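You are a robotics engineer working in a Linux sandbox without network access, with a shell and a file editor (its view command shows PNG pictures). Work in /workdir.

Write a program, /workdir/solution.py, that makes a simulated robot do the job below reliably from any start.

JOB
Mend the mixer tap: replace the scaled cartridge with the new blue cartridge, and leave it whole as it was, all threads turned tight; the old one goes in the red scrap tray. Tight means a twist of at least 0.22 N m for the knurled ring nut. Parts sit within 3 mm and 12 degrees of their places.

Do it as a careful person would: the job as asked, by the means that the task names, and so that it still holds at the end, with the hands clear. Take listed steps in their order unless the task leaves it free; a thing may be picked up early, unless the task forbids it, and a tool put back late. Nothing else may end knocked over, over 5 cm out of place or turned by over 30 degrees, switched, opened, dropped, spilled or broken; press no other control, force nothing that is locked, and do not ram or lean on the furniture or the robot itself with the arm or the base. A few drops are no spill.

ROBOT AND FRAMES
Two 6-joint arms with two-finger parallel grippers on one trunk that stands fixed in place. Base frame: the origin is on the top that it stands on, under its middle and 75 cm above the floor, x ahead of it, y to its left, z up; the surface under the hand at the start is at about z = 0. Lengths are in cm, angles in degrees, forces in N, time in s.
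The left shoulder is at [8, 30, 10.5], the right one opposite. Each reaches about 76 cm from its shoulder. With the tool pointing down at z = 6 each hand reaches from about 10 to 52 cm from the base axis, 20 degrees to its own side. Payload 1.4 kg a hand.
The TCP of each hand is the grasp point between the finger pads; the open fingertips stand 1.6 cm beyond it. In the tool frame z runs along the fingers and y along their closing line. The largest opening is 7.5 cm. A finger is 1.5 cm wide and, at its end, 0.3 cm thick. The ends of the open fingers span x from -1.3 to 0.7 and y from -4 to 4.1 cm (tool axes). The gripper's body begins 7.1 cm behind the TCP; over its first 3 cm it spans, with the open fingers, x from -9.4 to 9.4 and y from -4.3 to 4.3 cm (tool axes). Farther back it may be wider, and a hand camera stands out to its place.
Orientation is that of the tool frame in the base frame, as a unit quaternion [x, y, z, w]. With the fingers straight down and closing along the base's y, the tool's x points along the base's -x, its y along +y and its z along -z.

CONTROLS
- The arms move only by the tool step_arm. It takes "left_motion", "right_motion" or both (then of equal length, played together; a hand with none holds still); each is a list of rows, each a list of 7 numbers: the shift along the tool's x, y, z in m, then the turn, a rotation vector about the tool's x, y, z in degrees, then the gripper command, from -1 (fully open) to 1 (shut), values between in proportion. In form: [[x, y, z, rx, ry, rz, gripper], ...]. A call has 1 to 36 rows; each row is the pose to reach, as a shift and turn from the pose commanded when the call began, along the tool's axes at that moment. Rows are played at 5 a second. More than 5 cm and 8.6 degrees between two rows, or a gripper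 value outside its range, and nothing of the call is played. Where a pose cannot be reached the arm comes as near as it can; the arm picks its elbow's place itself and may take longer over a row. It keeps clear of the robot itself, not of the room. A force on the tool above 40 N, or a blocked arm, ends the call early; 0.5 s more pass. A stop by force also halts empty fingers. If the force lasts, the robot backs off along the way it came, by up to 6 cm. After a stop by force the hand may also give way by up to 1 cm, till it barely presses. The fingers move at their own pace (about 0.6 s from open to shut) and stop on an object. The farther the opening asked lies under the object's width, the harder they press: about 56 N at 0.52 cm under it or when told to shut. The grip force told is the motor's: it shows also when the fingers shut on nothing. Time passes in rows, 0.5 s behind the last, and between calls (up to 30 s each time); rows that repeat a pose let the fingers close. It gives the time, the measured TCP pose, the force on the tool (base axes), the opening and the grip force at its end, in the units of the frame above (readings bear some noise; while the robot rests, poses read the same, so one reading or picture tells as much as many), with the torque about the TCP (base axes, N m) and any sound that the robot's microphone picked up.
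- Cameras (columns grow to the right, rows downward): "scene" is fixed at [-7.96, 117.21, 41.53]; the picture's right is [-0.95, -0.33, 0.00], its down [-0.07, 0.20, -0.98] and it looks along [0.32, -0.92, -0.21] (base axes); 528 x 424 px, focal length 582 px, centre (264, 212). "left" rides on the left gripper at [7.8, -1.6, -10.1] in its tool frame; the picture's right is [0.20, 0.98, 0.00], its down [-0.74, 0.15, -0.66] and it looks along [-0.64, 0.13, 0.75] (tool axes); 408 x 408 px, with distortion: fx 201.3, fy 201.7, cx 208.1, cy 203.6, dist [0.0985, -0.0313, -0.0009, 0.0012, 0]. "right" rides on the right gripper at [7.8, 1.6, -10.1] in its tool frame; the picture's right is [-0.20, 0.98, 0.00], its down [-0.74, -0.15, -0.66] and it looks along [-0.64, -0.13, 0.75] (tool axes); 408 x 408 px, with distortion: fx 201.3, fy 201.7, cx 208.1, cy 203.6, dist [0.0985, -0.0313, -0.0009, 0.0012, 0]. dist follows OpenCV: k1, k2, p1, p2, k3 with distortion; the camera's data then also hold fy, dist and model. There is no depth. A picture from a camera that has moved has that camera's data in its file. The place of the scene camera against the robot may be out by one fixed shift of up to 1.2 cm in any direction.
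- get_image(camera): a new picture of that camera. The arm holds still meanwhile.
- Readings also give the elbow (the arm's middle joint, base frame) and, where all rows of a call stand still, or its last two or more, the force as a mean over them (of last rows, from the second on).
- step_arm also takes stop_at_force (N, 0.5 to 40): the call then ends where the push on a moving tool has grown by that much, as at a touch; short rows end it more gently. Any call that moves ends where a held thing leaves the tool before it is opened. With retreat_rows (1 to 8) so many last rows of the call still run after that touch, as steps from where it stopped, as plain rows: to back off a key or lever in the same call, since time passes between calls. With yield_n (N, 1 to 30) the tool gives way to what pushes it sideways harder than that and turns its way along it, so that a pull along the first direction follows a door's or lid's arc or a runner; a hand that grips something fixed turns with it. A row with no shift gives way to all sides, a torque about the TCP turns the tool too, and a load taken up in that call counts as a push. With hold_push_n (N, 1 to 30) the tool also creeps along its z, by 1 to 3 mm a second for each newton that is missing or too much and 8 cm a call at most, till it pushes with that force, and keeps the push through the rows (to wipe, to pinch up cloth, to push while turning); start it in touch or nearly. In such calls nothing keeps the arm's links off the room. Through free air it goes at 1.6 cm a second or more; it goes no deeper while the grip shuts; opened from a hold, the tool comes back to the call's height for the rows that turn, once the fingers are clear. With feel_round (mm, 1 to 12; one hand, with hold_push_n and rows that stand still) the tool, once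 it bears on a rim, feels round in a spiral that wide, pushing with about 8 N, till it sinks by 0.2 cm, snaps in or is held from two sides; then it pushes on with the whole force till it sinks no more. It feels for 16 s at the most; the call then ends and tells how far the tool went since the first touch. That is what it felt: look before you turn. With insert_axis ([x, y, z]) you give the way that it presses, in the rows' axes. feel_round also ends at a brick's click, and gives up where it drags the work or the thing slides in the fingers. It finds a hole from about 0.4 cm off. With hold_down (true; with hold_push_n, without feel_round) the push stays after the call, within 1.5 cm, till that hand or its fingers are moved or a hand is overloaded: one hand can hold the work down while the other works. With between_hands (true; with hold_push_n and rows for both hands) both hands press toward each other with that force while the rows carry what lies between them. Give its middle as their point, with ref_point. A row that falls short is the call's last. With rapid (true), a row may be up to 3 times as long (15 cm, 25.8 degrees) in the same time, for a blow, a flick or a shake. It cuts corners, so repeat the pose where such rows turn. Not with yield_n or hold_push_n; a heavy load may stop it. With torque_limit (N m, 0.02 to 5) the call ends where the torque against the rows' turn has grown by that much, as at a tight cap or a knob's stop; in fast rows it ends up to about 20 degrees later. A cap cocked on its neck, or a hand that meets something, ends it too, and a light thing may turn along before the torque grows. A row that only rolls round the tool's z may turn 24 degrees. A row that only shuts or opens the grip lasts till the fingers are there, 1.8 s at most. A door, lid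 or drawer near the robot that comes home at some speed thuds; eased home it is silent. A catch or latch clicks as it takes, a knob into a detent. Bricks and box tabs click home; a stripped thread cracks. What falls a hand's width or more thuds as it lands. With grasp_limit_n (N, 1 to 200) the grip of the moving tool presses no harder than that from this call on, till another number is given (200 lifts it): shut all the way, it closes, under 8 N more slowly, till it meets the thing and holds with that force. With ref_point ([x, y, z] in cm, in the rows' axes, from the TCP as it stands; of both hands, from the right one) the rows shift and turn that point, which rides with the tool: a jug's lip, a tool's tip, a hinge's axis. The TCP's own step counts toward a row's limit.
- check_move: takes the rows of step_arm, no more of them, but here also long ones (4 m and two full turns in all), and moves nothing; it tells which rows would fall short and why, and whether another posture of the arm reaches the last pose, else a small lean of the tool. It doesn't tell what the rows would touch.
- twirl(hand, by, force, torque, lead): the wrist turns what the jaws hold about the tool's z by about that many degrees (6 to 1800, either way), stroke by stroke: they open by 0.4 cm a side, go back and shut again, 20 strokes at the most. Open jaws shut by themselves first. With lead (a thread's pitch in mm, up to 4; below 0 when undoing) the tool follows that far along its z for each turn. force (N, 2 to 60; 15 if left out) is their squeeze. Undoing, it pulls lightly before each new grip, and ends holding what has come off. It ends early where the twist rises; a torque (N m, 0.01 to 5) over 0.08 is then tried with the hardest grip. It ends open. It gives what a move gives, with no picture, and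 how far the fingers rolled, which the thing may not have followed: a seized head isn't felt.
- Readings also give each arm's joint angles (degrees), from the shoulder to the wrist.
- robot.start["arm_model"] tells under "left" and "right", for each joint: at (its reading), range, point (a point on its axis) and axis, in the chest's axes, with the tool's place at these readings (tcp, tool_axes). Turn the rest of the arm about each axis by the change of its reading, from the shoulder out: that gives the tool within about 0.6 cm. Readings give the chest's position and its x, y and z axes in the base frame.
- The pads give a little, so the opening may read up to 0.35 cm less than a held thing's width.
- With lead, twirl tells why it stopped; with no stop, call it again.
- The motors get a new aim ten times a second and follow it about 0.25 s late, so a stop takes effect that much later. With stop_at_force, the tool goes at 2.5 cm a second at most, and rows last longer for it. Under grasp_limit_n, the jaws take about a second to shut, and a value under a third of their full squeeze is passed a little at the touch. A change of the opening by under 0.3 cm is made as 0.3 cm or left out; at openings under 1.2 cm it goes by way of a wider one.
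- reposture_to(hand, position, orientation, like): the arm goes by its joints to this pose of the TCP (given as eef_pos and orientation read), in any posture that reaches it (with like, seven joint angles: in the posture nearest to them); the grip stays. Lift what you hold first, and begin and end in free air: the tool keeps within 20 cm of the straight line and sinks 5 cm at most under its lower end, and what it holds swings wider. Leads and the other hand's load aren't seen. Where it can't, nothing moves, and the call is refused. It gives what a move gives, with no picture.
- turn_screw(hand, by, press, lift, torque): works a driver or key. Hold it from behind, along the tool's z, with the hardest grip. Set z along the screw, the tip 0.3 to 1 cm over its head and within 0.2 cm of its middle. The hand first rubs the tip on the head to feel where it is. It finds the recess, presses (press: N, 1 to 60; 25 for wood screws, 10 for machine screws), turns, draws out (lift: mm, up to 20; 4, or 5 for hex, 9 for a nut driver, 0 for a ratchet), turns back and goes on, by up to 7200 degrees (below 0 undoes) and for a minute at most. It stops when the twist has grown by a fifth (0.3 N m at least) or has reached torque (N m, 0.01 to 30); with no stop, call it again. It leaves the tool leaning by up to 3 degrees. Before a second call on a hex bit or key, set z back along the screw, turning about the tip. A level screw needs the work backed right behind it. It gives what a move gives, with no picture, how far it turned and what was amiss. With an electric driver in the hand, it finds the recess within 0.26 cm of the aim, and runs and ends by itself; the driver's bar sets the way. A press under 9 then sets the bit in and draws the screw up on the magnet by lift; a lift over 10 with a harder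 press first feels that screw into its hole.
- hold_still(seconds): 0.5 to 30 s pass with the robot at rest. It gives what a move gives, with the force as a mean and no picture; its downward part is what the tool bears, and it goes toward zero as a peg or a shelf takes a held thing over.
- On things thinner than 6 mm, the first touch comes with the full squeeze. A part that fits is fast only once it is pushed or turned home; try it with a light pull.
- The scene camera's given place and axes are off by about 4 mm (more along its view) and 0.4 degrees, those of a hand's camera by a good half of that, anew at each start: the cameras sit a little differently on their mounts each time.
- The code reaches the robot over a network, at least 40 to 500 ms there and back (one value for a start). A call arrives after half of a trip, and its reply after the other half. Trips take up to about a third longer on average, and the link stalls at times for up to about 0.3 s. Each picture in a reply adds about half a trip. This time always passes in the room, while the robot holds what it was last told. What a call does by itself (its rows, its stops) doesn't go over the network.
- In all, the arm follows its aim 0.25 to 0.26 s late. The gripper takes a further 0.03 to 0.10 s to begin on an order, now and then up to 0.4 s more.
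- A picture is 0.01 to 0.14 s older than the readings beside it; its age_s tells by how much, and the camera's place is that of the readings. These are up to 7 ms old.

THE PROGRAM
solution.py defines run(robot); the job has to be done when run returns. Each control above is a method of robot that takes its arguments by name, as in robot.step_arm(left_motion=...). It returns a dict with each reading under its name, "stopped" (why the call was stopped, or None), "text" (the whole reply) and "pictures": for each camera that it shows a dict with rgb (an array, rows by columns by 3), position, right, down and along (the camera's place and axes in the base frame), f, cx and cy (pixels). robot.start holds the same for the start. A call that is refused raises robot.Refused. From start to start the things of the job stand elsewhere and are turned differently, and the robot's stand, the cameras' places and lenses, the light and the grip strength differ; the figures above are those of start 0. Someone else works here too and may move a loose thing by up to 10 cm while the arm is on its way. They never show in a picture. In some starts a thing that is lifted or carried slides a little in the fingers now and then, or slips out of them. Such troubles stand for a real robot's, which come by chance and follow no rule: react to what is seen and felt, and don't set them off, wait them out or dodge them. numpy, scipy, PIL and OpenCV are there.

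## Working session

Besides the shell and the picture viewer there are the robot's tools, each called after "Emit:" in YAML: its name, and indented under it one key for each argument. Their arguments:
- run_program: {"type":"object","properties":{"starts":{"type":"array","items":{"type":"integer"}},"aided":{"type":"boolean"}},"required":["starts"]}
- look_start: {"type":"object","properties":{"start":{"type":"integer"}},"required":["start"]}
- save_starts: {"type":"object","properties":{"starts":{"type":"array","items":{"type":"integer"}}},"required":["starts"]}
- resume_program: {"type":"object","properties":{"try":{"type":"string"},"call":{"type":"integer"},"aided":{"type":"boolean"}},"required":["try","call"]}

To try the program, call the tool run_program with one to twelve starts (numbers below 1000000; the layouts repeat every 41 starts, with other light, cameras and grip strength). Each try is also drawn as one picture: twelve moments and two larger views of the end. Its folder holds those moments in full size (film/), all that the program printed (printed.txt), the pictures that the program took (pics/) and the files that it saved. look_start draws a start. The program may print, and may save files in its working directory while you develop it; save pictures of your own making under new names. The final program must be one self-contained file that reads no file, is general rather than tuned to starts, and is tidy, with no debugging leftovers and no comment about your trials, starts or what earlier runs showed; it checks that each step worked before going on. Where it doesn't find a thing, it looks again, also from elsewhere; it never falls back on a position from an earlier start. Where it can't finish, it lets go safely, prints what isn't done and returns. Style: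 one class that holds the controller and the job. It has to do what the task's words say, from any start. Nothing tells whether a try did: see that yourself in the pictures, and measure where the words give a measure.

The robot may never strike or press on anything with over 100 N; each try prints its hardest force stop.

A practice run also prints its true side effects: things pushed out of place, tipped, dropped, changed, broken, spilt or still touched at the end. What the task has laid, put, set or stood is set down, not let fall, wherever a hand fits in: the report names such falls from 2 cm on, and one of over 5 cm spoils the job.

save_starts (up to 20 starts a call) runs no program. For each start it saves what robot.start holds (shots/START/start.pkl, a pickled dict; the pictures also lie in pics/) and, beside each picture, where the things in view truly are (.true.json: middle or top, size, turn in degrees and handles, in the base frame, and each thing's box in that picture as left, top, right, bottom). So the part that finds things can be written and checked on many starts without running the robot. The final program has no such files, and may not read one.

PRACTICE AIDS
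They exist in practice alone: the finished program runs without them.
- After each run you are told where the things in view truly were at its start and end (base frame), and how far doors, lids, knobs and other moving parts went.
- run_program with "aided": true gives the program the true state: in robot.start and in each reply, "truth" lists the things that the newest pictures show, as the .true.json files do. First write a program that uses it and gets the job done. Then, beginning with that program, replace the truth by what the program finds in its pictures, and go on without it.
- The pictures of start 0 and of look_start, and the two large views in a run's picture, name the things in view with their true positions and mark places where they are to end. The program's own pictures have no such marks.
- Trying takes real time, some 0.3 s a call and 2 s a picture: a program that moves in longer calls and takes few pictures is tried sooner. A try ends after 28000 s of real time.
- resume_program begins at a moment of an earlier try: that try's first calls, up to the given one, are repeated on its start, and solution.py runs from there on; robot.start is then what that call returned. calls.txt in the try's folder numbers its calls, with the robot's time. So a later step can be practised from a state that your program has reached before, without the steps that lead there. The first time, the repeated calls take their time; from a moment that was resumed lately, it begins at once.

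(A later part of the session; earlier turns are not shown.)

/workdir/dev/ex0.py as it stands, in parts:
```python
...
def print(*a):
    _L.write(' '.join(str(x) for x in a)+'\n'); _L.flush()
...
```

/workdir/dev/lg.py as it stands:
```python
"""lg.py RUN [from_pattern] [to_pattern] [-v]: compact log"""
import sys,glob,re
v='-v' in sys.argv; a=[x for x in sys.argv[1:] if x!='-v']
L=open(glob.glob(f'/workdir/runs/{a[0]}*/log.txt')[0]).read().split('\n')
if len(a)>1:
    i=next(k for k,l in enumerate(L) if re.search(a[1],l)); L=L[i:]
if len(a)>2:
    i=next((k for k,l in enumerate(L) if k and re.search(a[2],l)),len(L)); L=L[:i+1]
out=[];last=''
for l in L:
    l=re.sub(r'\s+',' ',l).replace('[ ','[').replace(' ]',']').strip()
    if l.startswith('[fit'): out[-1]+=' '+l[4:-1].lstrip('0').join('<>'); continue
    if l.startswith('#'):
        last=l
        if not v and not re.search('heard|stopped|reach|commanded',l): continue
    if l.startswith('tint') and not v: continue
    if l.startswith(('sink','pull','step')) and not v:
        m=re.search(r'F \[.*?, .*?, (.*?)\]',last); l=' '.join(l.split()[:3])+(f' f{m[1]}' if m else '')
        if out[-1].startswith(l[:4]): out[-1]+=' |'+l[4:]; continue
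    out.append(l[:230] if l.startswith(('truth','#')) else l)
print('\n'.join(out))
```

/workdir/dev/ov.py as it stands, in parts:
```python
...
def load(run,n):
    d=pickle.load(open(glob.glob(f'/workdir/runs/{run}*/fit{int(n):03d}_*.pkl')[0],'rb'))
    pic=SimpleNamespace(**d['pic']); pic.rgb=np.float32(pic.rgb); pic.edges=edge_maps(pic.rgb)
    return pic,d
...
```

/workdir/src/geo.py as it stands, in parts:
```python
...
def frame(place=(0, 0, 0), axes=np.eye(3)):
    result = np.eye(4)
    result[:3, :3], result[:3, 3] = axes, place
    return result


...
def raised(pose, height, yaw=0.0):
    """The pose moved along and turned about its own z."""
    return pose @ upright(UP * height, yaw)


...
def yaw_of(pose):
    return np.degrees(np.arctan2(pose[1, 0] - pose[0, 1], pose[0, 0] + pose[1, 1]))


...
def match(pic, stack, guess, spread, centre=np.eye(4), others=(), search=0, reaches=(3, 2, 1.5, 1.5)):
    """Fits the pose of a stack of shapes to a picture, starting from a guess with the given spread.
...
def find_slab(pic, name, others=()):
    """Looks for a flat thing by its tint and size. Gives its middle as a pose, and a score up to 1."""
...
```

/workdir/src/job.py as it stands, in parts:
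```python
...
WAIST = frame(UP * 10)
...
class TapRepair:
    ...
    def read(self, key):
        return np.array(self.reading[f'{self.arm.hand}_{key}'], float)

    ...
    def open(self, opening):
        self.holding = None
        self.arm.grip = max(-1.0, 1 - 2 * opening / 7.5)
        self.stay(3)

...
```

Emit:
run_program:
  starts: [1,3,5,13,15,17,19,49,50,51,52,53]
  aided: true

```text
start 1: the program ran to its end; ended at 956 s after 610 calls; force stops 0; side effects: none; picture: runs/023_start1/film.png
truly, at the start (base frame, cm): mixer tap middle [34.0, 13.6, 4.9], turned -105.0 degrees; blue cartridge middle [38.0, 39.3, 4.5], turned -73.0 degrees; red collar ring middle [35.6, 13.1, 11.2], turned -105.0 degrees; dome cover middle [35.6, 13.1, 9.6], turned -105.0 degrees; mixer lever middle [32.9, 13.8, 13.2], turned -105.0 degrees; red scrap tray top [34.8, -11.0, 0.4], turned -108.0 degrees; mixer tap leaflet middle [56.9, 21.1, 13.3], turned -91.0 degrees; spare parts board middle [29.7, 43.0, 0.6], turned -73.0 degrees; red scrap tray middle [34.8, -11.0, 1.1], turned -108.0 degrees
truly, at the end (base frame, cm): mixer tap middle [34.0, 13.6, 4.9], turned -105.0 degrees; dome cover middle [35.6, 13.1, 9.6], turned -100.0 degrees; mixer lever middle [32.9, 13.8, 13.2], turned -104.0 degrees; scaled cartridge middle [33.7, -9.0, 3.8], turned -20.0 degrees; red scrap tray top [34.8, -11.0, 0.4], turned -108.0 degrees; spare parts board middle [29.7, 43.0, 0.6], turned -73.0 degrees; red scrap tray middle [34.8, -11.0, 1.1], turned -108.0 degrees; mixer tap leaflet middle [56.9, 21.1, 13.3], turned -91.0 degrees
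The tap is mended, and the old cartridge is in the tray.

start 3: the program ran to its end; ended at 1045 s after 639 calls; force stops 0; side effects: none; picture: runs/023_start3/film.png
truly, at the start (base frame, cm): mixer tap middle [20.4, -0.6, 4.9], turned -106.0 degrees; blue cartridge middle [35.7, 18.8, 4.5], turned -104.0 degrees; dome cover middle [22.0, -1.0, 9.6], turned -106.0 degrees; mixer lever middle [19.3, -0.3, 13.2], turned -106.0 degrees; red scrap tray top [32.9, -31.7, 0.4], turned -121.0 degrees; red scrap tray middle [32.9, -31.7, 1.1], turned -121.0 degrees; spare parts board middle [30.5, 26.3, 0.6], turned -104.0 degrees; mixer tap leaflet middle [57.5, -2.3, 13.3], turned -95.0 degrees
truly, at the end (base frame, cm): mixer tap middle [20.4, -0.6, 4.9], turned -106.0 degrees; dome cover middle [22.0, -1.0, 9.6], turned -105.0 degrees; mixer lever middle [19.3, -0.3, 13.2], turned -105.0 degrees; scaled cartridge middle [32.5, -29.4, 3.8], turned -167.0 degrees; red scrap tray top [32.9, -31.7, 0.4], turned -121.0 degrees; red scrap tray middle [32.9, -31.7, 1.1], turned -121.0 degrees; spare parts board middle [30.5, 26.3, 0.6], turned -104.0 degrees
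The tap is mended, and the old cartridge is in the tray.

start 5: the program ran to its end; ended at 998 s after 621 calls; force stops 0; side effects: none; picture: runs/023_start5/film.png
truly, at the start (base frame, cm): mixer tap middle [23.0, 7.8, 4.9], turned -126.0 degrees; blue cartridge middle [36.4, 27.7, 4.5], turned -97.0 degrees; red collar ring middle [24.4, 6.8, 11.2], turned -126.0 degrees; dome cover middle [24.4, 6.8, 9.6], turned -126.0 degrees; mixer lever middle [22.1, 8.5, 13.2], turned -126.0 degrees; red scrap tray top [26.0, -20.9, 0.4], turned -91.0 degrees; spare parts board middle [30.3, 34.5, 0.6], turned -97.0 degrees; red scrap tray middle [26.0, -20.9, 1.1], turned -91.0 degrees; mixer tap leaflet middle [54.8, -4.8, 13.3], turned -103.0 degrees
truly, at the end (base frame, cm): mixer tap middle [23.0, 7.8, 4.9], turned -126.0 degrees; red collar ring middle [24.3, 6.8, 11.2], turned -135.0 degrees; dome cover middle [24.4, 6.8, 9.6], turned -125.0 degrees; mixer lever middle [22.1, 8.4, 13.2], turned -125.0 degrees; scaled cartridge middle [25.8, -21.3, 3.8], turned -166.0 degrees; red scrap tray top [26.0, -20.9, 0.4], turned -91.0 degrees; spare parts board middle [30.3, 34.5, 0.6], turned -97.0 degrees; red scrap tray middle [26.0, -20.9, 1.1], turned -91.0 degrees; mixer tap leaflet middle [54.8, -4.8, 13.3], turned -103.0 degrees
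The tap is mended, and the old cartridge is in the tray.

start 13: the program ran to its end; ended at 1349 s after 715 calls; force stops 0; side effects: none; picture: runs/023_start13/film.png
truly, at the start (base frame, cm): mixer tap middle [27.7, 9.4, 4.9], turned -54.0 degrees; blue cartridge middle [39.6, 32.7, 4.5], turned -89.0 degrees; dome cover middle [29.0, 10.4, 9.6], turned -54.0 degrees; mixer lever middle [26.8, 8.7, 13.2], turned -54.0 degrees; red scrap tray top [35.9, -16.9, 0.4], turned -120.0 degrees; spare parts board middle [32.7, 38.6, 0.6], turned -89.0 degrees; red scrap tray middle [35.9, -16.9, 1.1], turned -120.0 degrees; mixer tap leaflet middle [58.2, 10.0, 13.3], turned -91.0 degrees
truly, at the end (base frame, cm): mixer tap middle [27.7, 9.4, 4.9], turned -54.0 degrees; dome cover middle [29.1, 10.4, 9.6], turned -54.0 degrees; mixer lever middle [26.8, 8.8, 13.2], turned -54.0 degrees; scaled cartridge middle [35.7, -17.4, 3.8], turned -89.0 degrees; red scrap tray top [35.9, -16.9, 0.4], turned -120.0 degrees; spare parts board middle [32.7, 38.5, 0.6], turned -89.0 degrees; red scrap tray middle [35.9, -16.9, 1.1], turned -120.0 degrees
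The tap is mended, and the old cartridge is in the tray.

start 15: the program ran to its end; ended at 980 s after 613 calls; force stops 0; side effects: none; picture: runs/023_start15/film.png
truly, at the start (base frame, cm): mixer tap middle [20.9, -0.9, 4.9], turned -84.0 degrees; blue cartridge middle [38.1, 17.2, 4.5], turned -89.0 degrees; dome cover middle [22.6, -0.7, 9.6], turned -84.0 degrees; mixer lever middle [19.8, -1.0, 13.2], turned -84.0 degrees; red scrap tray top [28.5, -26.2, 0.4], turned -109.0 degrees; spare parts board middle [31.2, 23.1, 0.6], turned -89.0 degrees; red scrap tray middle [28.5, -26.2, 1.1], turned -109.0 degrees; mixer tap leaflet middle [57.4, -2.9, 13.3], turned -85.0 degrees
truly, at the end (base frame, cm): mixer tap middle [20.9, -0.9, 4.9], turned -84.0 degrees; dome cover middle [22.6, -0.7, 9.6], turned -87.0 degrees; mixer lever middle [19.8, -1.0, 13.2], turned -83.0 degrees; scaled cartridge middle [27.9, -26.5, 3.8], turned -125.0 degrees; red scrap tray top [28.5, -26.2, 0.4], turned -109.0 degrees; red scrap tray middle [28.5, -26.2, 1.1], turned -109.0 degrees; spare parts board middle [31.2, 23.1, 0.6], turned -89.0 degrees
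The tap is mended, and the old cartridge is in the tray.

start 17: the program ran to its end; ended at 1081 s after 650 calls; force stops 0; side effects: none; picture: runs/023_start17/film.png
truly, at the start (base frame, cm): mixer tap middle [23.8, 5.8, 4.9], turned -61.0 degrees; blue cartridge middle [35.8, 28.7, 4.5], turned -90.0 degrees; dome cover middle [25.3, 6.7, 9.6], turned -61.0 degrees; mixer lever middle [22.8, 5.3, 13.2], turned -61.0 degrees; red scrap tray top [27.8, -21.7, 0.4], turned -80.0 degrees; spare parts board middle [28.9, 34.6, 0.6], turned -90.0 degrees; mixer tap leaflet middle [54.9, 19.5, 13.3], turned -93.0 degrees; red scrap tray middle [27.8, -21.7, 1.1], turned -80.0 degrees
truly, at the end (base frame, cm): mixer tap middle [23.8, 5.8, 4.9], turned -61.0 degrees; dome cover middle [25.3, 6.7, 9.6], turned -62.0 degrees; mixer lever middle [22.8, 5.3, 13.2], turned -61.0 degrees; scaled cartridge middle [27.5, -22.3, 3.8], turned -94.0 degrees; red scrap tray top [27.8, -21.7, 0.4], turned -80.0 degrees; spare parts board middle [28.9, 34.6, 0.6], turned -90.0 degrees; red scrap tray middle [27.8, -21.7, 1.1], turned -80.0 degrees; mixer tap leaflet middle [54.9, 19.5, 13.3], turned -93.0 degrees
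The tap is mended, and the old cartridge is in the tray.

start 19: the program ran to its end; ended at 1141 s after 631 calls; force stops 0; side effects: none; picture: runs/023_start19/film.png
truly, at the start (base frame, cm): mixer tap middle [26.3, 12.7, 4.9], turned -98.0 degrees; blue cartridge middle [38.3, 33.3, 4.5], turned -79.0 degrees; dome cover middle [28.0, 12.5, 9.6], turned -98.0 degrees; mixer lever middle [25.2, 12.9, 13.2], turned -98.0 degrees; red scrap tray top [27.2, -15.7, 0.4], turned -95.0 degrees; spare parts board middle [30.4, 37.9, 0.6], turned -79.0 degrees; red scrap tray middle [27.2, -15.7, 1.1], turned -95.0 degrees; mixer tap leaflet middle [52.1, 0.2, 13.3], turned -99.0 degrees
truly, at the end (base frame, cm): mixer tap middle [26.3, 12.7, 4.9], turned -98.0 degrees; dome cover middle [28.0, 12.5, 9.6], turned -99.0 degrees; mixer lever middle [25.2, 12.9, 13.2], turned -98.0 degrees; scaled cartridge middle [27.0, -13.7, 3.8], turned -124.0 degrees; red scrap tray top [27.2, -15.7, 0.4], turned -95.0 degrees; spare parts board middle [30.4, 37.9, 0.6], turned -79.0 degrees; red scrap tray middle [27.2, -15.7, 1.1], turned -95.0 degrees; mixer tap leaflet middle [52.1, 0.2, 13.3], turned -99.0 degrees
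The tap is mended, and the old cartridge is in the tray.

start 49: the program ran to its end; ended at 1083 s after 672 calls; force stops 0; side effects: none; picture: runs/023_start49/film.png
truly, at the start (base frame, cm): mixer tap middle [23.4, 3.0, 4.9], turned -145.0 degrees; blue cartridge middle [38.2, 27.6, 4.5], turned -89.0 degrees; dome cover middle [24.3, 1.6, 9.6], turned -145.0 degrees; mixer lever middle [22.7, 3.9, 13.2], turned -145.0 degrees; red scrap tray top [33.8, -23.5, 0.4], turned -124.0 degrees; spare parts board middle [31.3, 33.5, 0.6], turned -89.0 degrees; red scrap tray middle [33.8, -23.5, 1.1], turned -124.0 degrees; mixer tap leaflet middle [57.1, 7.7, 13.3], turned -91.0 degrees
truly, at the end (base frame, cm): mixer tap middle [23.4, 2.9, 4.9], turned -145.0 degrees; dome cover middle [24.3, 1.6, 9.6], turned -145.0 degrees; mixer lever middle [22.7, 3.9, 13.2], turned -145.0 degrees; scaled cartridge middle [33.7, -24.0, 3.8], turned 176.0 degrees; red scrap tray top [33.8, -23.5, 0.4], turned -124.0 degrees; spare parts board middle [31.3, 33.5, 0.6], turned -89.0 degrees; red scrap tray middle [33.8, -23.5, 1.1], turned -124.0 degrees
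The tap is mended, and the old cartridge is in the tray.

start 50: the program ran to its end; ended at 1116 s after 666 calls; force stops 0; side effects: none; picture: runs/023_start50/film.png
truly, at the start (base frame, cm): mixer tap middle [20.7, 6.3, 4.9], turned -121.0 degrees; blue cartridge middle [39.4, 29.0, 4.5], turned -87.0 degrees; dome cover middle [22.2, 5.5, 9.6], turned -121.0 degrees; mixer lever middle [19.8, 6.9, 13.2], turned -121.0 degrees; red scrap tray top [29.3, -22.5, 0.4], turned -98.0 degrees; spare parts board middle [32.3, 34.6, 0.6], turned -87.0 degrees; red scrap tray middle [29.3, -22.5, 1.1], turned -98.0 degrees; mixer tap leaflet middle [58.0, 10.7, 13.3], turned -92.0 degrees
truly, at the end (base frame, cm): mixer tap middle [20.7, 6.3, 4.9], turned -121.0 degrees; dome cover middle [22.2, 5.5, 9.6], turned -122.0 degrees; mixer lever middle [19.8, 6.8, 13.2], turned -120.0 degrees; scaled cartridge middle [28.3, -23.3, 3.8], turned -159.0 degrees; red scrap tray top [29.3, -22.5, 0.4], turned -98.0 degrees; red scrap tray middle [29.3, -22.5, 1.1], turned -98.0 degrees; spare parts board middle [32.3, 34.6, 0.6], turned -87.0 degrees
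The tap is mended, and the old cartridge is in the tray.

start 51: the program ran to its end; ended at 1074 s after 650 calls; force stops 0; side effects: none; picture: runs/023_start51/film.png
truly, at the start (base frame, cm): mixer tap middle [30.0, 13.4, 4.9], turned -152.0 degrees; blue cartridge middle [39.3, 35.9, 4.5], turned -95.0 degrees; dome cover middle [30.8, 11.9, 9.6], turned -152.0 degrees; mixer lever middle [29.5, 14.4, 13.2], turned -152.0 degrees; red scrap tray top [27.2, -11.0, 0.4], turned -100.0 degrees; spare parts board middle [33.0, 42.5, 0.6], turned -95.0 degrees; mixer tap leaflet middle [57.5, 17.5, 13.3], turned -90.0 degrees; red scrap tray middle [27.2, -11.0, 1.1], turned -100.0 degrees
truly, at the end (base frame, cm): mixer tap middle [30.0, 13.4, 4.9], turned -152.0 degrees; dome cover middle [30.8, 11.9, 9.6], turned -152.0 degrees; mixer lever middle [29.5, 14.4, 13.2], turned -152.0 degrees; scaled cartridge middle [26.7, -9.5, 3.8], turned -174.0 degrees; red scrap tray top [27.2, -11.0, 0.4], turned -100.0 degrees; spare parts board middle [33.0, 42.4, 0.6], turned -95.0 degrees; red scrap tray middle [27.2, -11.0, 1.1], turned -100.0 degrees; mixer tap leaflet middle [57.5, 17.5, 13.3], turned -90.0 degrees
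The tap is mended, and the old cartridge is in the tray.

start 52: the program ran to its end; ended at 359 s after 187 calls; force stops 0; side effects: none; picture: runs/023_start52/film.png
truly, at the start (base frame, cm): mixer tap middle [34.1, 18.5, 4.9], turned -62.0 degrees; blue cartridge middle [35.4, 37.7, 4.5], turned -87.0 degrees; red collar ring middle [35.6, 19.3, 11.2], turned -62.0 degrees; dome cover middle [35.6, 19.3, 9.6], turned -62.0 degrees; mixer lever middle [33.1, 18.0, 13.2], turned -62.0 degrees; red scrap tray top [28.2, -10.2, 0.4], turned -60.0 degrees; spare parts board middle [28.2, 43.3, 0.6], turned -87.0 degrees; mixer tap leaflet middle [58.1, 15.4, 13.3], turned -88.0 degrees; red scrap tray middle [28.2, -10.2, 1.1], turned -60.0 degrees
truly, at the end (base frame, cm): mixer tap middle [34.1, 18.5, 4.9], turned -62.0 degrees; blue cartridge middle [35.4, 37.7, 4.5], turned -87.0 degrees; dome cover middle [35.6, 19.3, 9.6], turned -62.0 degrees; mixer lever middle [33.1, 18.0, 13.2], turned -62.0 degrees; red scrap tray top [28.2, -10.2, 0.4], turned -60.0 degrees; spare parts board middle [28.2, 43.3, 0.6], turned -87.0 degrees; red scrap tray middle [28.2, -10.2, 1.1], turned -60.0 degrees
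Stopped: the plate was not found. Not done: find the tap, the tray and the new cartridge; take the lever off; take the collar off; take the dome off; take the nut off; get a hand to the old cartridge; put the old cartridge in the tray; fit the new cartridge; fit the nut; fit the dome; fit the collar; fit the lever; take the hand away.

start 53: the program ran to its end; ended at 960 s after 630 calls; force stops 0; side effects: none; picture: runs/023_start53/film.png
truly, at the start (base frame, cm): mixer tap middle [29.3, 16.1, 4.9], turned -92.0 degrees; blue cartridge middle [38.8, 38.6, 4.5], turned -92.0 degrees; red collar ring middle [31.0, 16.0, 11.2], turned -92.0 degrees; dome cover middle [31.0, 16.0, 9.6], turned -92.0 degrees; mixer lever middle [28.2, 16.1, 13.2], turned -92.0 degrees; red scrap tray top [26.8, -7.8, 0.4], turned -66.0 degrees; spare parts board middle [32.2, 44.8, 0.6], turned -92.0 degrees; mixer tap leaflet middle [54.3, 7.8, 13.3], turned -86.0 degrees; red scrap tray middle [26.8, -7.8, 1.1], turned -66.0 degrees
truly, at the end (base frame, cm): mixer tap middle [29.4, 16.1, 4.9], turned -92.0 degrees; red collar ring middle [31.1, 16.1, 11.2], turned -90.0 degrees; dome cover middle [31.0, 16.1, 9.6], turned -79.0 degrees; mixer lever middle [28.3, 16.1, 13.2], turned -91.0 degrees; scaled cartridge middle [25.9, -5.7, 3.8], turned -124.0 degrees; red scrap tray top [26.8, -7.8, 0.4], turned -66.0 degrees; spare parts board middle [32.2, 44.8, 0.6], turned -92.0 degrees; red scrap tray middle [26.8, -7.8, 1.1], turned -66.0 degrees
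The tap is mended, and the old cartridge is in the tray.
```

```bash
cd /workdir && python3 dev/lg.py 023_start52 | grep -v hypothesis | head -60; ls runs/023_start52 | head -30; ls runs/023_start52/pics | head -20
```

```text
mount right [7.95 2.06 -10.54] 0.97
mount left [7.84 -1.59 -10.07] 0.97
===== 0 look_round [] call 0 cpu 0.74
truth mixer.tap [34.1, 18.5, 4.9] y-62 t0; blue.cart [35.4, 37.7, 4.5] y-87 t0; colla.ring [35.6, 19.3, 11.2] y-62 t0; dome.cove [35.6, 19.3, 9.6] y-62 t0; mixer.leve [33.1, 18.0, 13.2] y-62 t0; parts.boar [28.2, 43.3, 0.6] y-87 t
slab tray [27. -10.] -147.00 0.67
fits [0.93, 0.93, 0.93, 0.93] [25.75 -11.06 0.81] -150.40 <1>
slab plate [34.5 17.75] -153.00 0.58
fits [0.44, 0.5, 0.4, 0.33] [35.96 18.62 0.78] -61.30 <2>
calib [0. 1.59 2.95 -10.19 0.4 -0.19 41.97 16.67 0.7 -61.31] [1.58 2.55] 0.50 <3> <4> <5> <6> <7> <8>
TROUBLE the views of the tap do not agree ['look_round', 'use_hand', 'calibrate']
slab tray [27. -10.] -153.00 0.79
fits [0.94, 0.94, 0.94, 0.94] [26.65 -10.12 -1.12] -150.61 <9>
slab plate [40.5 16.25] -150.00 0.43
fits [0.28, 0.39, 0.33, 0.3] [42.27 16.4 0.09] -61.82 <10>
slab plate [41.25 16.25] -153.00 0.38
fits [0.22, 0.32, 0.3, 0.26] [41.82 16.69 0.53] -63.77 <11>
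slab plate [39.75 13.25] -150.00 0.61
slab plate [40.5 15.5] -150.00 0.43
fits [0.32, 0.35, 0.34, 0.29] [42.01 15.88 0.21] -61.35 <12>
slab plate [42. 17.75] -150.00 0.51
slab plate [41.25 16.25] -153.00 0.40
fits [0.29, 0.42, 0.33, 0.29] [42.18 16.55 0.52] -59.90 <13>
slab plate [36.75 10.25] -147.00 0.39
slab plate [39.75 14.75] -150.00 0.47
fits [0.33, 0.42, 0.42, 0.33] [41.56 15.1 0.28] -61.93 <14>
slab plate [40.5 23.] -147.00 0.22
slab plate [39. 13.25] -153.00 0.36
slab plate [40.5 14.75] -150.00 0.45
fits [0.32, 0.36, 0.36, 0.32] [41.94 15.77 0.24] -61.46 <15>
slab plate [40.5 20.] -147.00 0.29
slab plate [41.25 16.25] -150.00 0.47
fits [0.32, 0.41, 0.36, 0.31] [42.46 17.11 0.2] -61.67 <16>
slab plate [36.75 11.] -156.00 0.27
slab plate [26.25 44.75] -144.00 0.14
TROUBLE the plate was not found ['look_round', 'use_hand', 'calibrate', 'find_flat']
slab tray [27. -10.] -150.00 0.77
fits [0.93, 0.93, 0.93, 0.93] [26.57 -10.2 -1.16] -150.87 <17>
slab plate [40.5 15.5] -150.00 0.46
fits [0.34, 0.41, 0.34, 0.3] [42.14 16.07 0.16] -61.75 <18>
slab plate [41.25 16.25] -153.00 0.37
fits [0.23, 0.32, 0.31, 0.27] [41.77 16.69 0.61] -63.68 <19>
slab plate [39.75 13.25] -150.00 0.61
slab plate [40.5 15.5] -150.00 0.43
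fits [0.34, 0.36, 0.34, 0.33] [42.03 15.81 0.17] -61.11 <20>
slab plate [42. 17.75] -150.00 0.50
slab plate [41.25 16.25] -153.00 0.38
fits [0.28, 0.4, 0.34, 0.25] [42.16 16.52 0.51] -59.96 <21>
slab plate [36.75 10.25] -147.00 0.39
slab plate [39.75 14.] -150.00 0.48
fits [0.34, 0.38, 0.36, 0.34] [41.51 14.98 0.26] -61.78 <22>
slab plate [39.75 23.75] -150.00 0.22
slab plate [39.75 13.25] -150.00 0.36
slab plate [40.5 15.5] -150.00 0.42
fits [0.3, 0.34, 0.36, 0.27] [40. 16.47 0.14] 28.71 <23>
slab plate [40.5 20.] -147.00 0.30
slab plate [41.25 17.] -150.00 0.46
fits [0.34, 0.43, 0.36, 0.36] [42.44 17.15 0.18] -61.66 <24>
slab plate [36.75 11.] -156.00 0.26
slab plate [26.25 45.5] -144.00 0.14
TROUBLE the plate was not found ['look_round', 'use_hand', 'calibrate', 'find_flat']
allstates.pkl
calls.txt
film
film.png
fit001_tra.pkl
fit002_lev.pkl
fit003_lev.pkl
fit004_lev.pkl
fit005_lev.pkl
fit006_lev.pkl
fit007_lev.pkl
fit008_lev.pkl
fit009_tra.pkl
fit010_lev.pkl
fit011_lev.pkl
fit012_lev.pkl
fit013_lev.pkl
fit014_lev.pkl
fit015_lev.pkl
fit016_lev.pkl
fit017_tra.pkl
fit018_lev.pkl
fit019_lev.pkl
fit020_lev.pkl
fit021_lev.pkl
fit022_lev.pkl
fit023_lev.pkl
fit024_lev.pkl
fit025_tra.pkl
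fit026_lev.pkl
000_left.json
000_left.png
000_right.json
000_right.png
000_scene.json
000_scene.png
002_right.json
002_right.png
006_left.json
006_left.png
009_left.json
009_left.png
011_left.json
011_left.png
014_left.json
014_left.png
017_left.json
017_left.png
019_left.json
019_left.png
```

```bash
cd /workdir && for r in runs/023_*; do echo "$r: $(grep -c TROUBLE $r/log.txt) troubles; unknown $(grep -c 'unknown thing' $r/log.txt)"; grep TROUBLE $r/log.txt | head -5; done; cat dev/env.py; cat dev/ov.py
```

```text
runs/023_start1: 0 troubles; unknown 8
runs/023_start13: 0 troubles; unknown 11
runs/023_start15: 0 troubles; unknown 6
runs/023_start17: 2 troubles; unknown 6
TROUBLE the views of the tap do not agree ['choose_scrap_hand', 'use_hand', 'calibrate']
TROUBLE the nut has moved ['refit', 'pick_up', 'grasp', 'come_to', 'sight']
runs/023_start19: 1 troubles; unknown 8
TROUBLE the lever has moved ['refit', 'pick_up', 'grasp', 'come_to', 'sight']
runs/023_start3: 2 troubles; unknown 5
TROUBLE the collar slipped out of the fingers ['remove', 'put_by', 'set_down', 'travel', 'play', 'lose_hold']
TROUBLE the lever has moved ['refit', 'pick_up', 'grasp', 'come_to', 'sight']
runs/023_start49: 0 troubles; unknown 10
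runs/023_start5: 0 troubles; unknown 12
runs/023_start50: 0 troubles; unknown 10
runs/023_start51: 0 troubles; unknown 19
runs/023_start52: 6 troubles; unknown 0
TROUBLE the views of the tap do not agree ['look_round', 'use_hand', 'calibrate']
TROUBLE the plate was not found ['look_round', 'use_hand', 'calibrate', 'find_flat']
TROUBLE the plate was not found ['look_round', 'use_hand', 'calibrate', 'find_flat']
TROUBLE the plate was not found ['look_round', 'use_hand', 'calibrate', 'find_flat']
TROUBLE the plate was not found ['look_round', 'use_hand', 'calibrate', 'find_flat']
runs/023_start53: 1 troubles; unknown 9
TROUBLE the dome has moved ['refit', 'pick_up', 'grasp', 'come_to', 'sight']
import sys,glob,pickle
sys.path.insert(0,'/workdir/dev')
from ov import *
import ov
src=open('/workdir/src/geo.py').read()+open('/workdir/src/job.py').read()
G={}
exec(compile(src,'all','exec'),G)
G.update(note=lambda *a:None,show=lambda *a:None,trace=lambda *a:None)
globals().update({k:v for k,v in G.items() if not k.startswith('__')})
np.set_printoptions(suppress=True,precision=2,linewidth=220)
def job_of(run,index=None):
    f=open(glob.glob(f'/workdir/runs/{run}*/allstates.pkl')[0],'rb'); last=None
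    while True:
        try: c,raw=pickle.load(f)
        except EOFError: break
        last=raw
        if index is not None and c>=index: break
    st,_,reading=pickle.loads(last)
    job=TapRepair.__new__(TapRepair); vars(job).update(st); job.reading=reading
    return job
import geo; geo.SHAPES=SHAPES
"""ov.py RUN cols scale half n1 n2 ... : overlays of fits (rotated 180), cropped round the fit (half=0: whole)"""
import sys,glob,pickle,numpy as np,cv2
from PIL import Image
sys.path.insert(0,'/workdir/src')
from geo import *
def load(run,n):
    d=pickle.load(open(glob.glob(f'/workdir/runs/{run}*/fit{int(n):03d}_*.pkl')[0],'rb'))
    pic=SimpleNamespace(**d['pic']); pic.rgb=np.float32(pic.rgb); pic.edges=edge_maps(pic.rgb)
    return pic,d
def draw(pic,stack,pose,others,sc,half,label='',centre=None,gain=1.5):
    im=cv2.resize(np.uint8(np.clip(pic.rgb*gain,0,255)),None,fx=sc,fy=sc,interpolation=cv2.INTER_CUBIC)
    pts,tan=seen_edges(pic,stack,pose,others) if stack else (np.zeros((0,3)),0)
    if len(pts):
        px,nm=pixels_and_normals(pic,pose,pts,tan); g,c=nearest_edges(pic,px,nm,1.5)
        for p,a,b in zip(px,g,c):
            cv2.circle(im,tuple(np.int32(np.round(((p+0.5)*sc-0.5)*8))),8,(0,255,0) if abs(a)<0.75 and b>0.3 else (255,0,255),-1,cv2.LINE_AA,3)
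    if half:
        c=project(pic,carry(pose,[[0,0,max(stack.values())+1]]))[0] if centre is None else np.array(centre)
        x,y=np.int32(np.clip(c,half,408-half)*sc); h=int(half*sc); im=im[y-h:y+h,x-h:x+h]
    im=np.ascontiguousarray(im[::-1,::-1]); cv2.putText(im,label,(3,14),0,0.5,(255,255,0),1)
    return im
def sheet(ims,cols,out='/tmp/a.png'):
    h=max(i.shape[0] for i in ims); w=max(i.shape[1] for i in ims)
    M=np.zeros((h*((len(ims)+cols-1)//cols),w*cols,3),np.uint8)
    for i,im in enumerate(ims): M[(i//cols)*h:(i//cols)*h+im.shape[0],(i%cols)*w:(i%cols)*w+im.shape[1]]=im
    Image.fromarray(M).save(out)
if __name__=='__main__':
    run,cols,sc,half=sys.argv[1],int(sys.argv[2]),float(sys.argv[3]),int(sys.argv[4]); ims=[]
    for n in sys.argv[5:]:
        raw=n.endswith('r'); n=n.rstrip('r'); pic,d=load(run,n)
        c=project(pic,carry(d['fit']['pose'],[[0,0,max(d['stack'].values())+1]]))[0]
        ims.append(draw(pic,{} if raw else d['stack'],d['fit']['pose'],d['others'],sc,half,f"{n} {list(d['stack'])[-1]} {d['fit']['support']:.2f}",c))
    sheet(ims,cols)
```

```bash
cd /workdir && python3 dev/ov.py 023_start52 2 1.8 0 2 2r && python3 dev/lg.py 023_start17 '===== 5' '===== 6' | grep -v hypothesis | cut -c1-200 | head -50
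```

```text
===== 5 choose_scrap_hand [] call 288 cpu 35.07
scrap costs {'right': np.float64(12.322614207740449), 'left': np.float64(24.310795633464416)}
slab plate [24. 2.] -156.00 0.65
fits [0.47, 0.53, 0.45, 0.55] [23.07 1.39 -0.48] 116.63 <55>
calib [0.03 0.56 0.55 -5.73 3.16 -1.11 27.29 4.18 0.23 116.49] [0.54 1.43] 0.55 <56>
calib [0. -4.23 0.58 -0.97 1.73 -4.46 25.17 1.68 1.96 120.15] [1.61 21.15] 0.53 <57> <58>
calib [-0.07 -0.28 0.72 -4.8 -1.92 -12.31 24.82 5.03 0.36 128.68] [2.85 38.29] 0.52 <59> <60> <61>
TROUBLE the views of the tap do not agree ['choose_scrap_hand', 'use_hand', 'calibrate']
scrap costs {'right': np.float64(12.69934463486387), 'left': np.float64(24.310795633464416)}
slab plate [26.25 5.75] -141.00 0.62
fits [0.33, 0.47, 0.38, 0.43] [27.43 6.61 0.14] -51.76 <62> <63>
calib [0.07 -0.21 -0.28 -3.51 1.09 -0.73 27.59 6.07 0.03 -63.49] [0.25 0.88] 0.78 <64>
calib [0.07 -0.04 -0.51 -3.35 1.14 -0.18 27.55 6.08 0.03 -63.99] [0.57 0.87] 0.86 <65>
calib [0.07 -0.27 -0.25 -3.38 0.8 -0.9 27.36 6.09 0.08 -63.14] [1.11 3.72] 0.79 <66>
calib [0.06 0.17 -0.46 -3.58 0.41 -1.84 27.34 6.31 -0.06 -62.1] [1.85 3.28] 0.72 <67>
calib [0.06 0.34 -0.52 -3.69 0.28 -1.58 27.34 6.42 -0.12 -62.37] [2.23 3.62] 0.71 <68>
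calib [0.05 0.54 -0.7 -3.75 -0. -2.73 27.33 6.56 -0.15 -61.23] [2.3 3.81] 0.74
===== 6 scrap [] call 318 cpu 51.96
```

View /tmp/a.png

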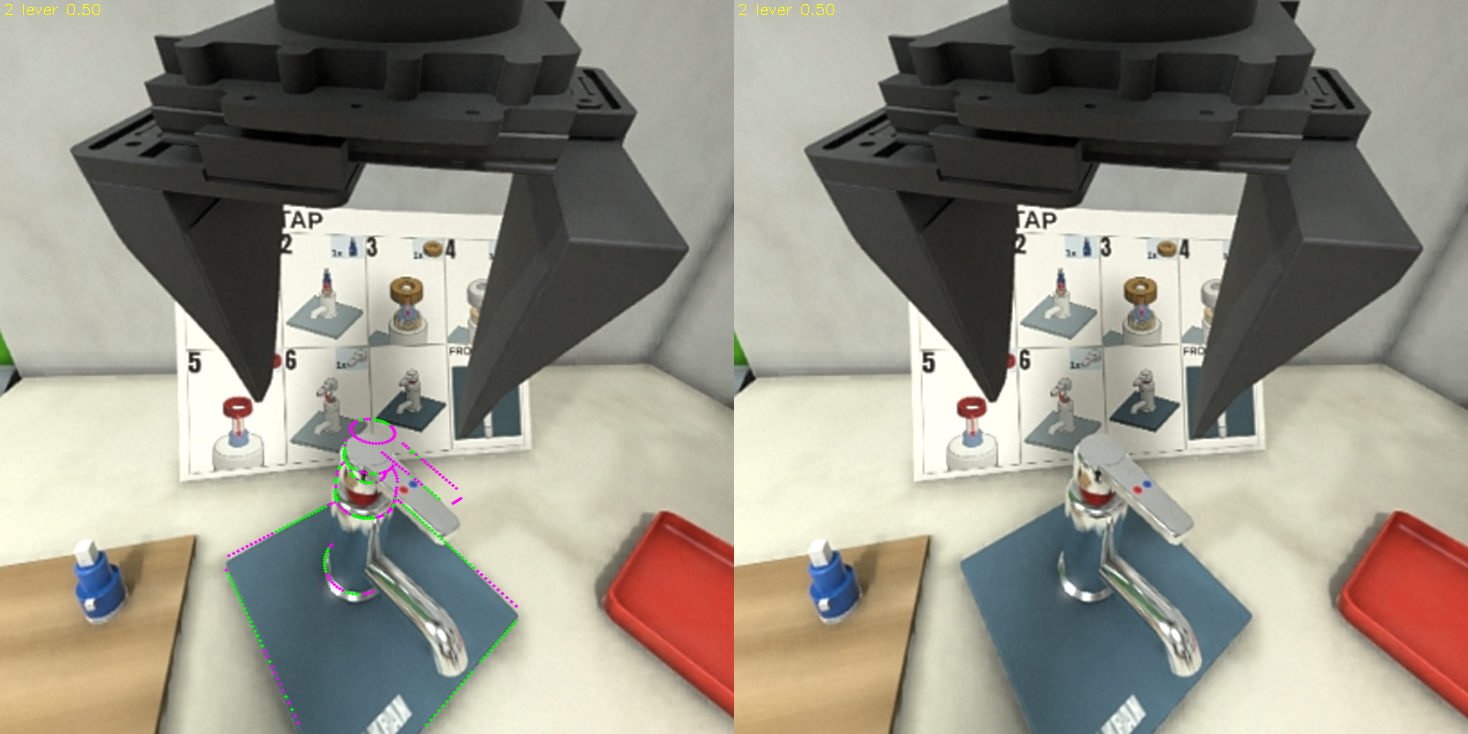

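```bash
cd /workdir && cat > dev/t8.py <<'EOF'
from env import *
import re,time
def cases():
    out=[]
    for f in sorted(glob.glob('/workdir/runs/0*/log.txt')):
        run=f.split('/')[-2]
        if int(run[:3])<17: continue
        L=open(f).read().split('\n'); n=0
        for k,l in enumerate(L):
            if l.startswith('fits') and L[k-1].startswith('slab plate'):
                m=re.search(r'fit(\d+)',L[k+1])
                if m and not (run=='023_start52' and n>0): out.append((run,int(m[1])))
                n+=1
    return out
def tapyaw(d):
    return next((x['yaw'] for x in d['truth'] or [] if x['name']=='mixer tap'),None)
if __name__=='__main__':
  for run,n in cases():
    pic,d=load(run+'/' [:0],n); stack=d['stack']
    rough,score=find_slab(pic,'plate')
    doubt=(2,2,2,4,4,6); t=time.time()
    flat=match(pic,{'plate':0.},rough,doubt,reaches=(14,9,6,3))
    flat2=match(pic,{'plate':0.},flat.pose,doubt,reaches=(9,6,3,2,1.5))
    shift=frame([0,1.5,0])
    a=[match(pic,stack,raised(flat.pose,0,y)@shift,doubt,WAIST,reaches=(4,3,2,1.5)) for y in (0,90,180,270)]
    b=[match(pic,stack,raised(flat2.pose,0,y)@shift,doubt,WAIST,reaches=(4,3,2,1.5)) for y in (0,90,180,270)]
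    print(run,n,len(stack),f'{flat.support:.2f} {flat2.support:.2f}',np.array([x.support for x in a]),np.array([x.support for x in b]),tapyaw(d),round(yaw_of(max(b,key=lambda e:e.support).pose)))
EOF
sed -i 's#runs/{run}\*/fit#runs/{run}"+("" if "_" in run else "*")+f"/fit#; s#glob.glob(f./workdir/runs/{run}"#glob.glob(f"/workdir/runs/{run}"#; s#_\*.pkl.)\[0\]#_*.pkl")[0]#' dev/ov.py && grep -n "glob.glob" dev/ov.py && sed -i "s#runs/{a\[0\]}\*/log.txt'#runs/{a[0]}'+('' if '_' in a[0] else '*')+'/log.txt'#" dev/lg.py && sed -i "s#runs/{run}\*/allstates.pkl'#runs/{run}'+('' if '_' in run else '*')+'/allstates.pkl'#" dev/env.py && cd dev && OMP_NUM_THREADS=1 python3 t8.py
```

```text
7:    d=pickle.load(open(glob.glob(f"/workdir/runs/{run}"+("" if "_" in run else "*")+f"/fit{int(n):03d}_*.pkl")[0],'rb'))
017_start1 2 6 0.92 0.92 [0.71 0.42 0.53 0.46] [0.71 0.42 0.54 0.46] -105.0 -108
017_start3 2 6 0.70 0.63 [0.45 0.41 0.36 0.38] [0.44 0.47 0.33 0.39] -106.0 -14
017_start3 3 6 0.83 0.85 [0.78 0.49 0.44 0.43] [0.78 0.48 0.42 0.46] -106.0 -103
017_start3 57 2 0.77 0.89 [0.55 0.41 0.39 0.43] [0.56 0.4  0.38 0.4 ] -106.0 -103
017_start3 64 2 0.78 0.89 [0.54 0.38 0.34 0.4 ] [0.54 0.38 0.34 0.4 ] -106.0 -107
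017_start3 71 2 0.87 0.88 [0.55 0.39 0.37 0.38] [0.54 0.41 0.39 0.4 ] -106.0 -107
017_start5 2 6 0.89 0.89 [0.77 0.38 0.5  0.41] [0.78 0.38 0.5  0.43] -126.0 -129
017_start5 55 2 0.76 0.78 [0.84 0.48 0.4  0.44] [0.84 0.5  0.4  0.42] -126.0 -127
017_start8 2 6 0.88 0.88 [0.67 0.32 0.48 0.28] [0.67 0.32 0.47 0.28] -145.0 -141
018_start10 2 6 0.62 0.62 [0.4  0.34 0.32 0.33] [0.4  0.37 0.34 0.33] -152.0 -154
018_start10 3 6 0.76 0.78 [0.62 0.36 0.4  0.39] [0.61 0.35 0.39 0.44] -152.0 -155
018_start11 2 6 0.90 0.88 [0.46 0.71 0.47 0.42] [0.45 0.71 0.46 0.41] -62.0 -62
018_start12 2 6 0.87 0.87 [0.45 0.63 0.36 0.44] [0.45 0.62 0.36 0.43] -92.0 -92
018_start14 2 6 0.54 0.56 [0.37 0.27 0.28 0.3 ] [0.39 0.27 0.29 0.29] -103.0 -102
018_start14 3 6 0.91 0.92 [0.81 0.52 0.46 0.49] [0.81 0.52 0.47 0.48] -103.0 -102
018_start14 56 2 0.81 0.85 [0.52 0.34 0.33 0.41] [0.51 0.36 0.33 0.43] -103.0 -105
018_start16 2 6 0.91 0.88 [0.51 0.76 0.41 0.45] [0.51 0.75 0.42 0.44] -72.0 -70
018_start16 55 2 0.94 0.93 [0.53 0.88 0.44 0.44] [0.53 0.88 0.45 0.43] -72.0 -71
018_start18 2 6 0.87 0.88 [0.48 0.7  0.39 0.43] [0.5  0.7  0.41 0.42] -65.0 -68
018_start18 55 2 0.94 0.92 [0.44 0.53 0.46 0.44] [0.44 0.52 0.46 0.45] -65.0 -64
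018_start2 2 6 0.85 0.85 [0.55 0.32 0.41 0.32] [0.58 0.31 0.4  0.32] -119.0 -120
018_start4 2 6 0.89 0.90 [0.44 0.66 0.37 0.38] [0.46 0.67 0.39 0.39] -73.0 -74
018_start6 2 6 0.92 0.91 [0.73 0.39 0.5  0.4 ] [0.72 0.39 0.5  0.39] -112.0 -117
018_start7 2 6 0.91 0.91 [0.72 0.38 0.44 0.47] [0.72 0.38 0.45 0.48] -99.0 -100
018_start8 2 6 0.86 0.86 [0.65 0.3  0.47 0.29] [0.64 0.3  0.47 0.28] -145.0 -141
018_start8 55 2 0.90 0.83 [0.55 0.45 0.37 0.4 ] [0.56 0.45 0.35 0.42] -145.0 -143
018_start9 2 6 0.88 0.89 [0.69 0.38 0.45 0.45] [0.69 0.39 0.45 0.44] -121.0 -119
018_start9 55 2 0.83 0.84 [0.61 0.38 0.37 0.44] [0.61 0.41 0.36 0.43] -121.0 -119
019_start41 2 6 0.67 0.67 [0.33 0.51 0.41 0.38] [0.34 0.51 0.43 0.34] -64.0 -66
019_start43 2 6 0.92 0.91 [0.64 0.36 0.42 0.33] [0.63 0.37 0.43 0.33] -119.0 -120
019_start45 2 6 0.80 0.83 [0.46 0.69 0.39 0.39] [0.46 0.69 0.36 0.38] -73.0 -74
019_start47 2 6 0.74 0.74 [0.45 0.44 0.38 0.35] [0.44 0.45 0.39 0.35] -112.0 -27
020_start41 2 6 0.69 0.72 [0.37 0.49 0.39 0.34] [0.36 0.49 0.39 0.34] -64.0 -66
021_start42 2 6 0.94 0.94 [0.73 0.41 0.54 0.47] [0.73 0.41 0.53 0.47] -105.0 -108
021_start44 2 6 0.82 0.77 [0.7  0.45 0.44 0.49] [0.45 0.43 0.45 0.49] -106.0 167
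021_start44 144 3 0.85 0.84 [0.58 0.41 0.35 0.47] [0.49 0.41 0.34 0.47] -106.0 -104
021_start44 151 3 0.83 0.87 [0.54 0.44 0.37 0.52] [0.53 0.44 0.37 0.53] -106.0 164
021_start44 166 3 0.88 0.90 [0.51 0.46 0.41 0.54] [0.52 0.45 0.4  0.52] -104.0 165
021_start46 2 6 0.90 0.90 [0.77 0.34 0.43 0.42] [0.78 0.34 0.44 0.42] -126.0 -129
021_start46 161 3 0.74 0.74 [0.71 0.49 0.46 0.47] [0.71 0.49 0.46 0.47] -126.0 -128
021_start48 2 6 0.90 0.89 [0.71 0.38 0.43 0.44] [0.71 0.39 0.42 0.44] -99.0 -99
023_start1 2 6 0.92 0.92 [0.74 0.42 0.52 0.47] [0.74 0.42 0.52 0.47] -105.0 -108
023_start13 2 6 0.90 0.89 [0.41 0.69 0.37 0.38] [0.41 0.69 0.37 0.37] -54.0 -52
023_start13 55 2 0.95 0.93 [0.42 0.59 0.5  0.56] [0.43 0.54 0.5  0.57] -54.0 124
023_start15 2 6 0.56 0.65 [0.4  0.52 0.35 0.33] [0.41 0.46 0.33 0.36] -84.0 -85
023_start15 55 2 0.91 0.91 [0.54 0.54 0.45 0.45] [0.54 0.66 0.45 0.45] -84.0 -84
023_start17 2 6 0.87 0.87 [0.43 0.68 0.38 0.4 ] [0.44 0.68 0.38 0.4 ] -61.0 -61
023_start17 55 2 0.93 0.93 [0.47 0.53 0.45 0.55] [0.47 0.52 0.45 0.52] -61.0 -64
023_start17 62 2 0.80 0.86 [0.34 0.4  0.43 0.46] [0.34 0.39 0.43 0.46] -61.0 128
023_start19 2 6 0.88 0.88 [0.77 0.41 0.42 0.44] [0.77 0.41 0.46 0.44] -98.0 -99
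023_start3 2 6 0.70 0.65 [0.43 0.41 0.34 0.4 ] [0.43 0.42 0.34 0.42] -106.0 -103
023_start3 3 6 0.80 0.85 [0.75 0.46 0.46 0.42] [0.75 0.48 0.45 0.44] -106.0 -103
023_start3 60 2 0.90 0.91 [0.56 0.4  0.38 0.41] [0.57 0.39 0.36 0.41] -106.0 -104
023_start49 2 6 0.83 0.83 [0.64 0.28 0.47 0.3 ] [0.63 0.26 0.47 0.3 ] -145.0 -141
023_start49 56 2 0.83 0.84 [0.51 0.43 0.33 0.45] [0.5  0.43 0.34 0.46] -145.0 -142
023_start5 2 6 0.89 0.89 [0.79 0.35 0.49 0.41] [0.79 0.35 0.49 0.42] -126.0 -129
023_start5 55 2 0.78 0.81 [0.79 0.46 0.44 0.44] [0.77 0.45 0.44 0.44] -126.0 -127
023_start50 2 6 0.89 0.90 [0.72 0.39 0.47 0.42] [0.72 0.39 0.47 0.42] -121.0 -118
023_start50 55 2 0.84 0.83 [0.65 0.43 0.37 0.41] [0.66 0.43 0.37 0.42] -121.0 -119
023_start51 2 6 0.68 0.67 [0.51 0.37 0.32 0.37] [0.65 0.34 0.36 0.39] -152.0 -155
023_start52 2 6 0.51 0.58 [0.44 0.5  0.4  0.33] [0.44 0.5  0.4  0.35] -62.0 -61
023_start53 2 6 0.87 0.88 [0.45 0.67 0.38 0.43] [0.45 0.66 0.39 0.43] -92.0 -91
```

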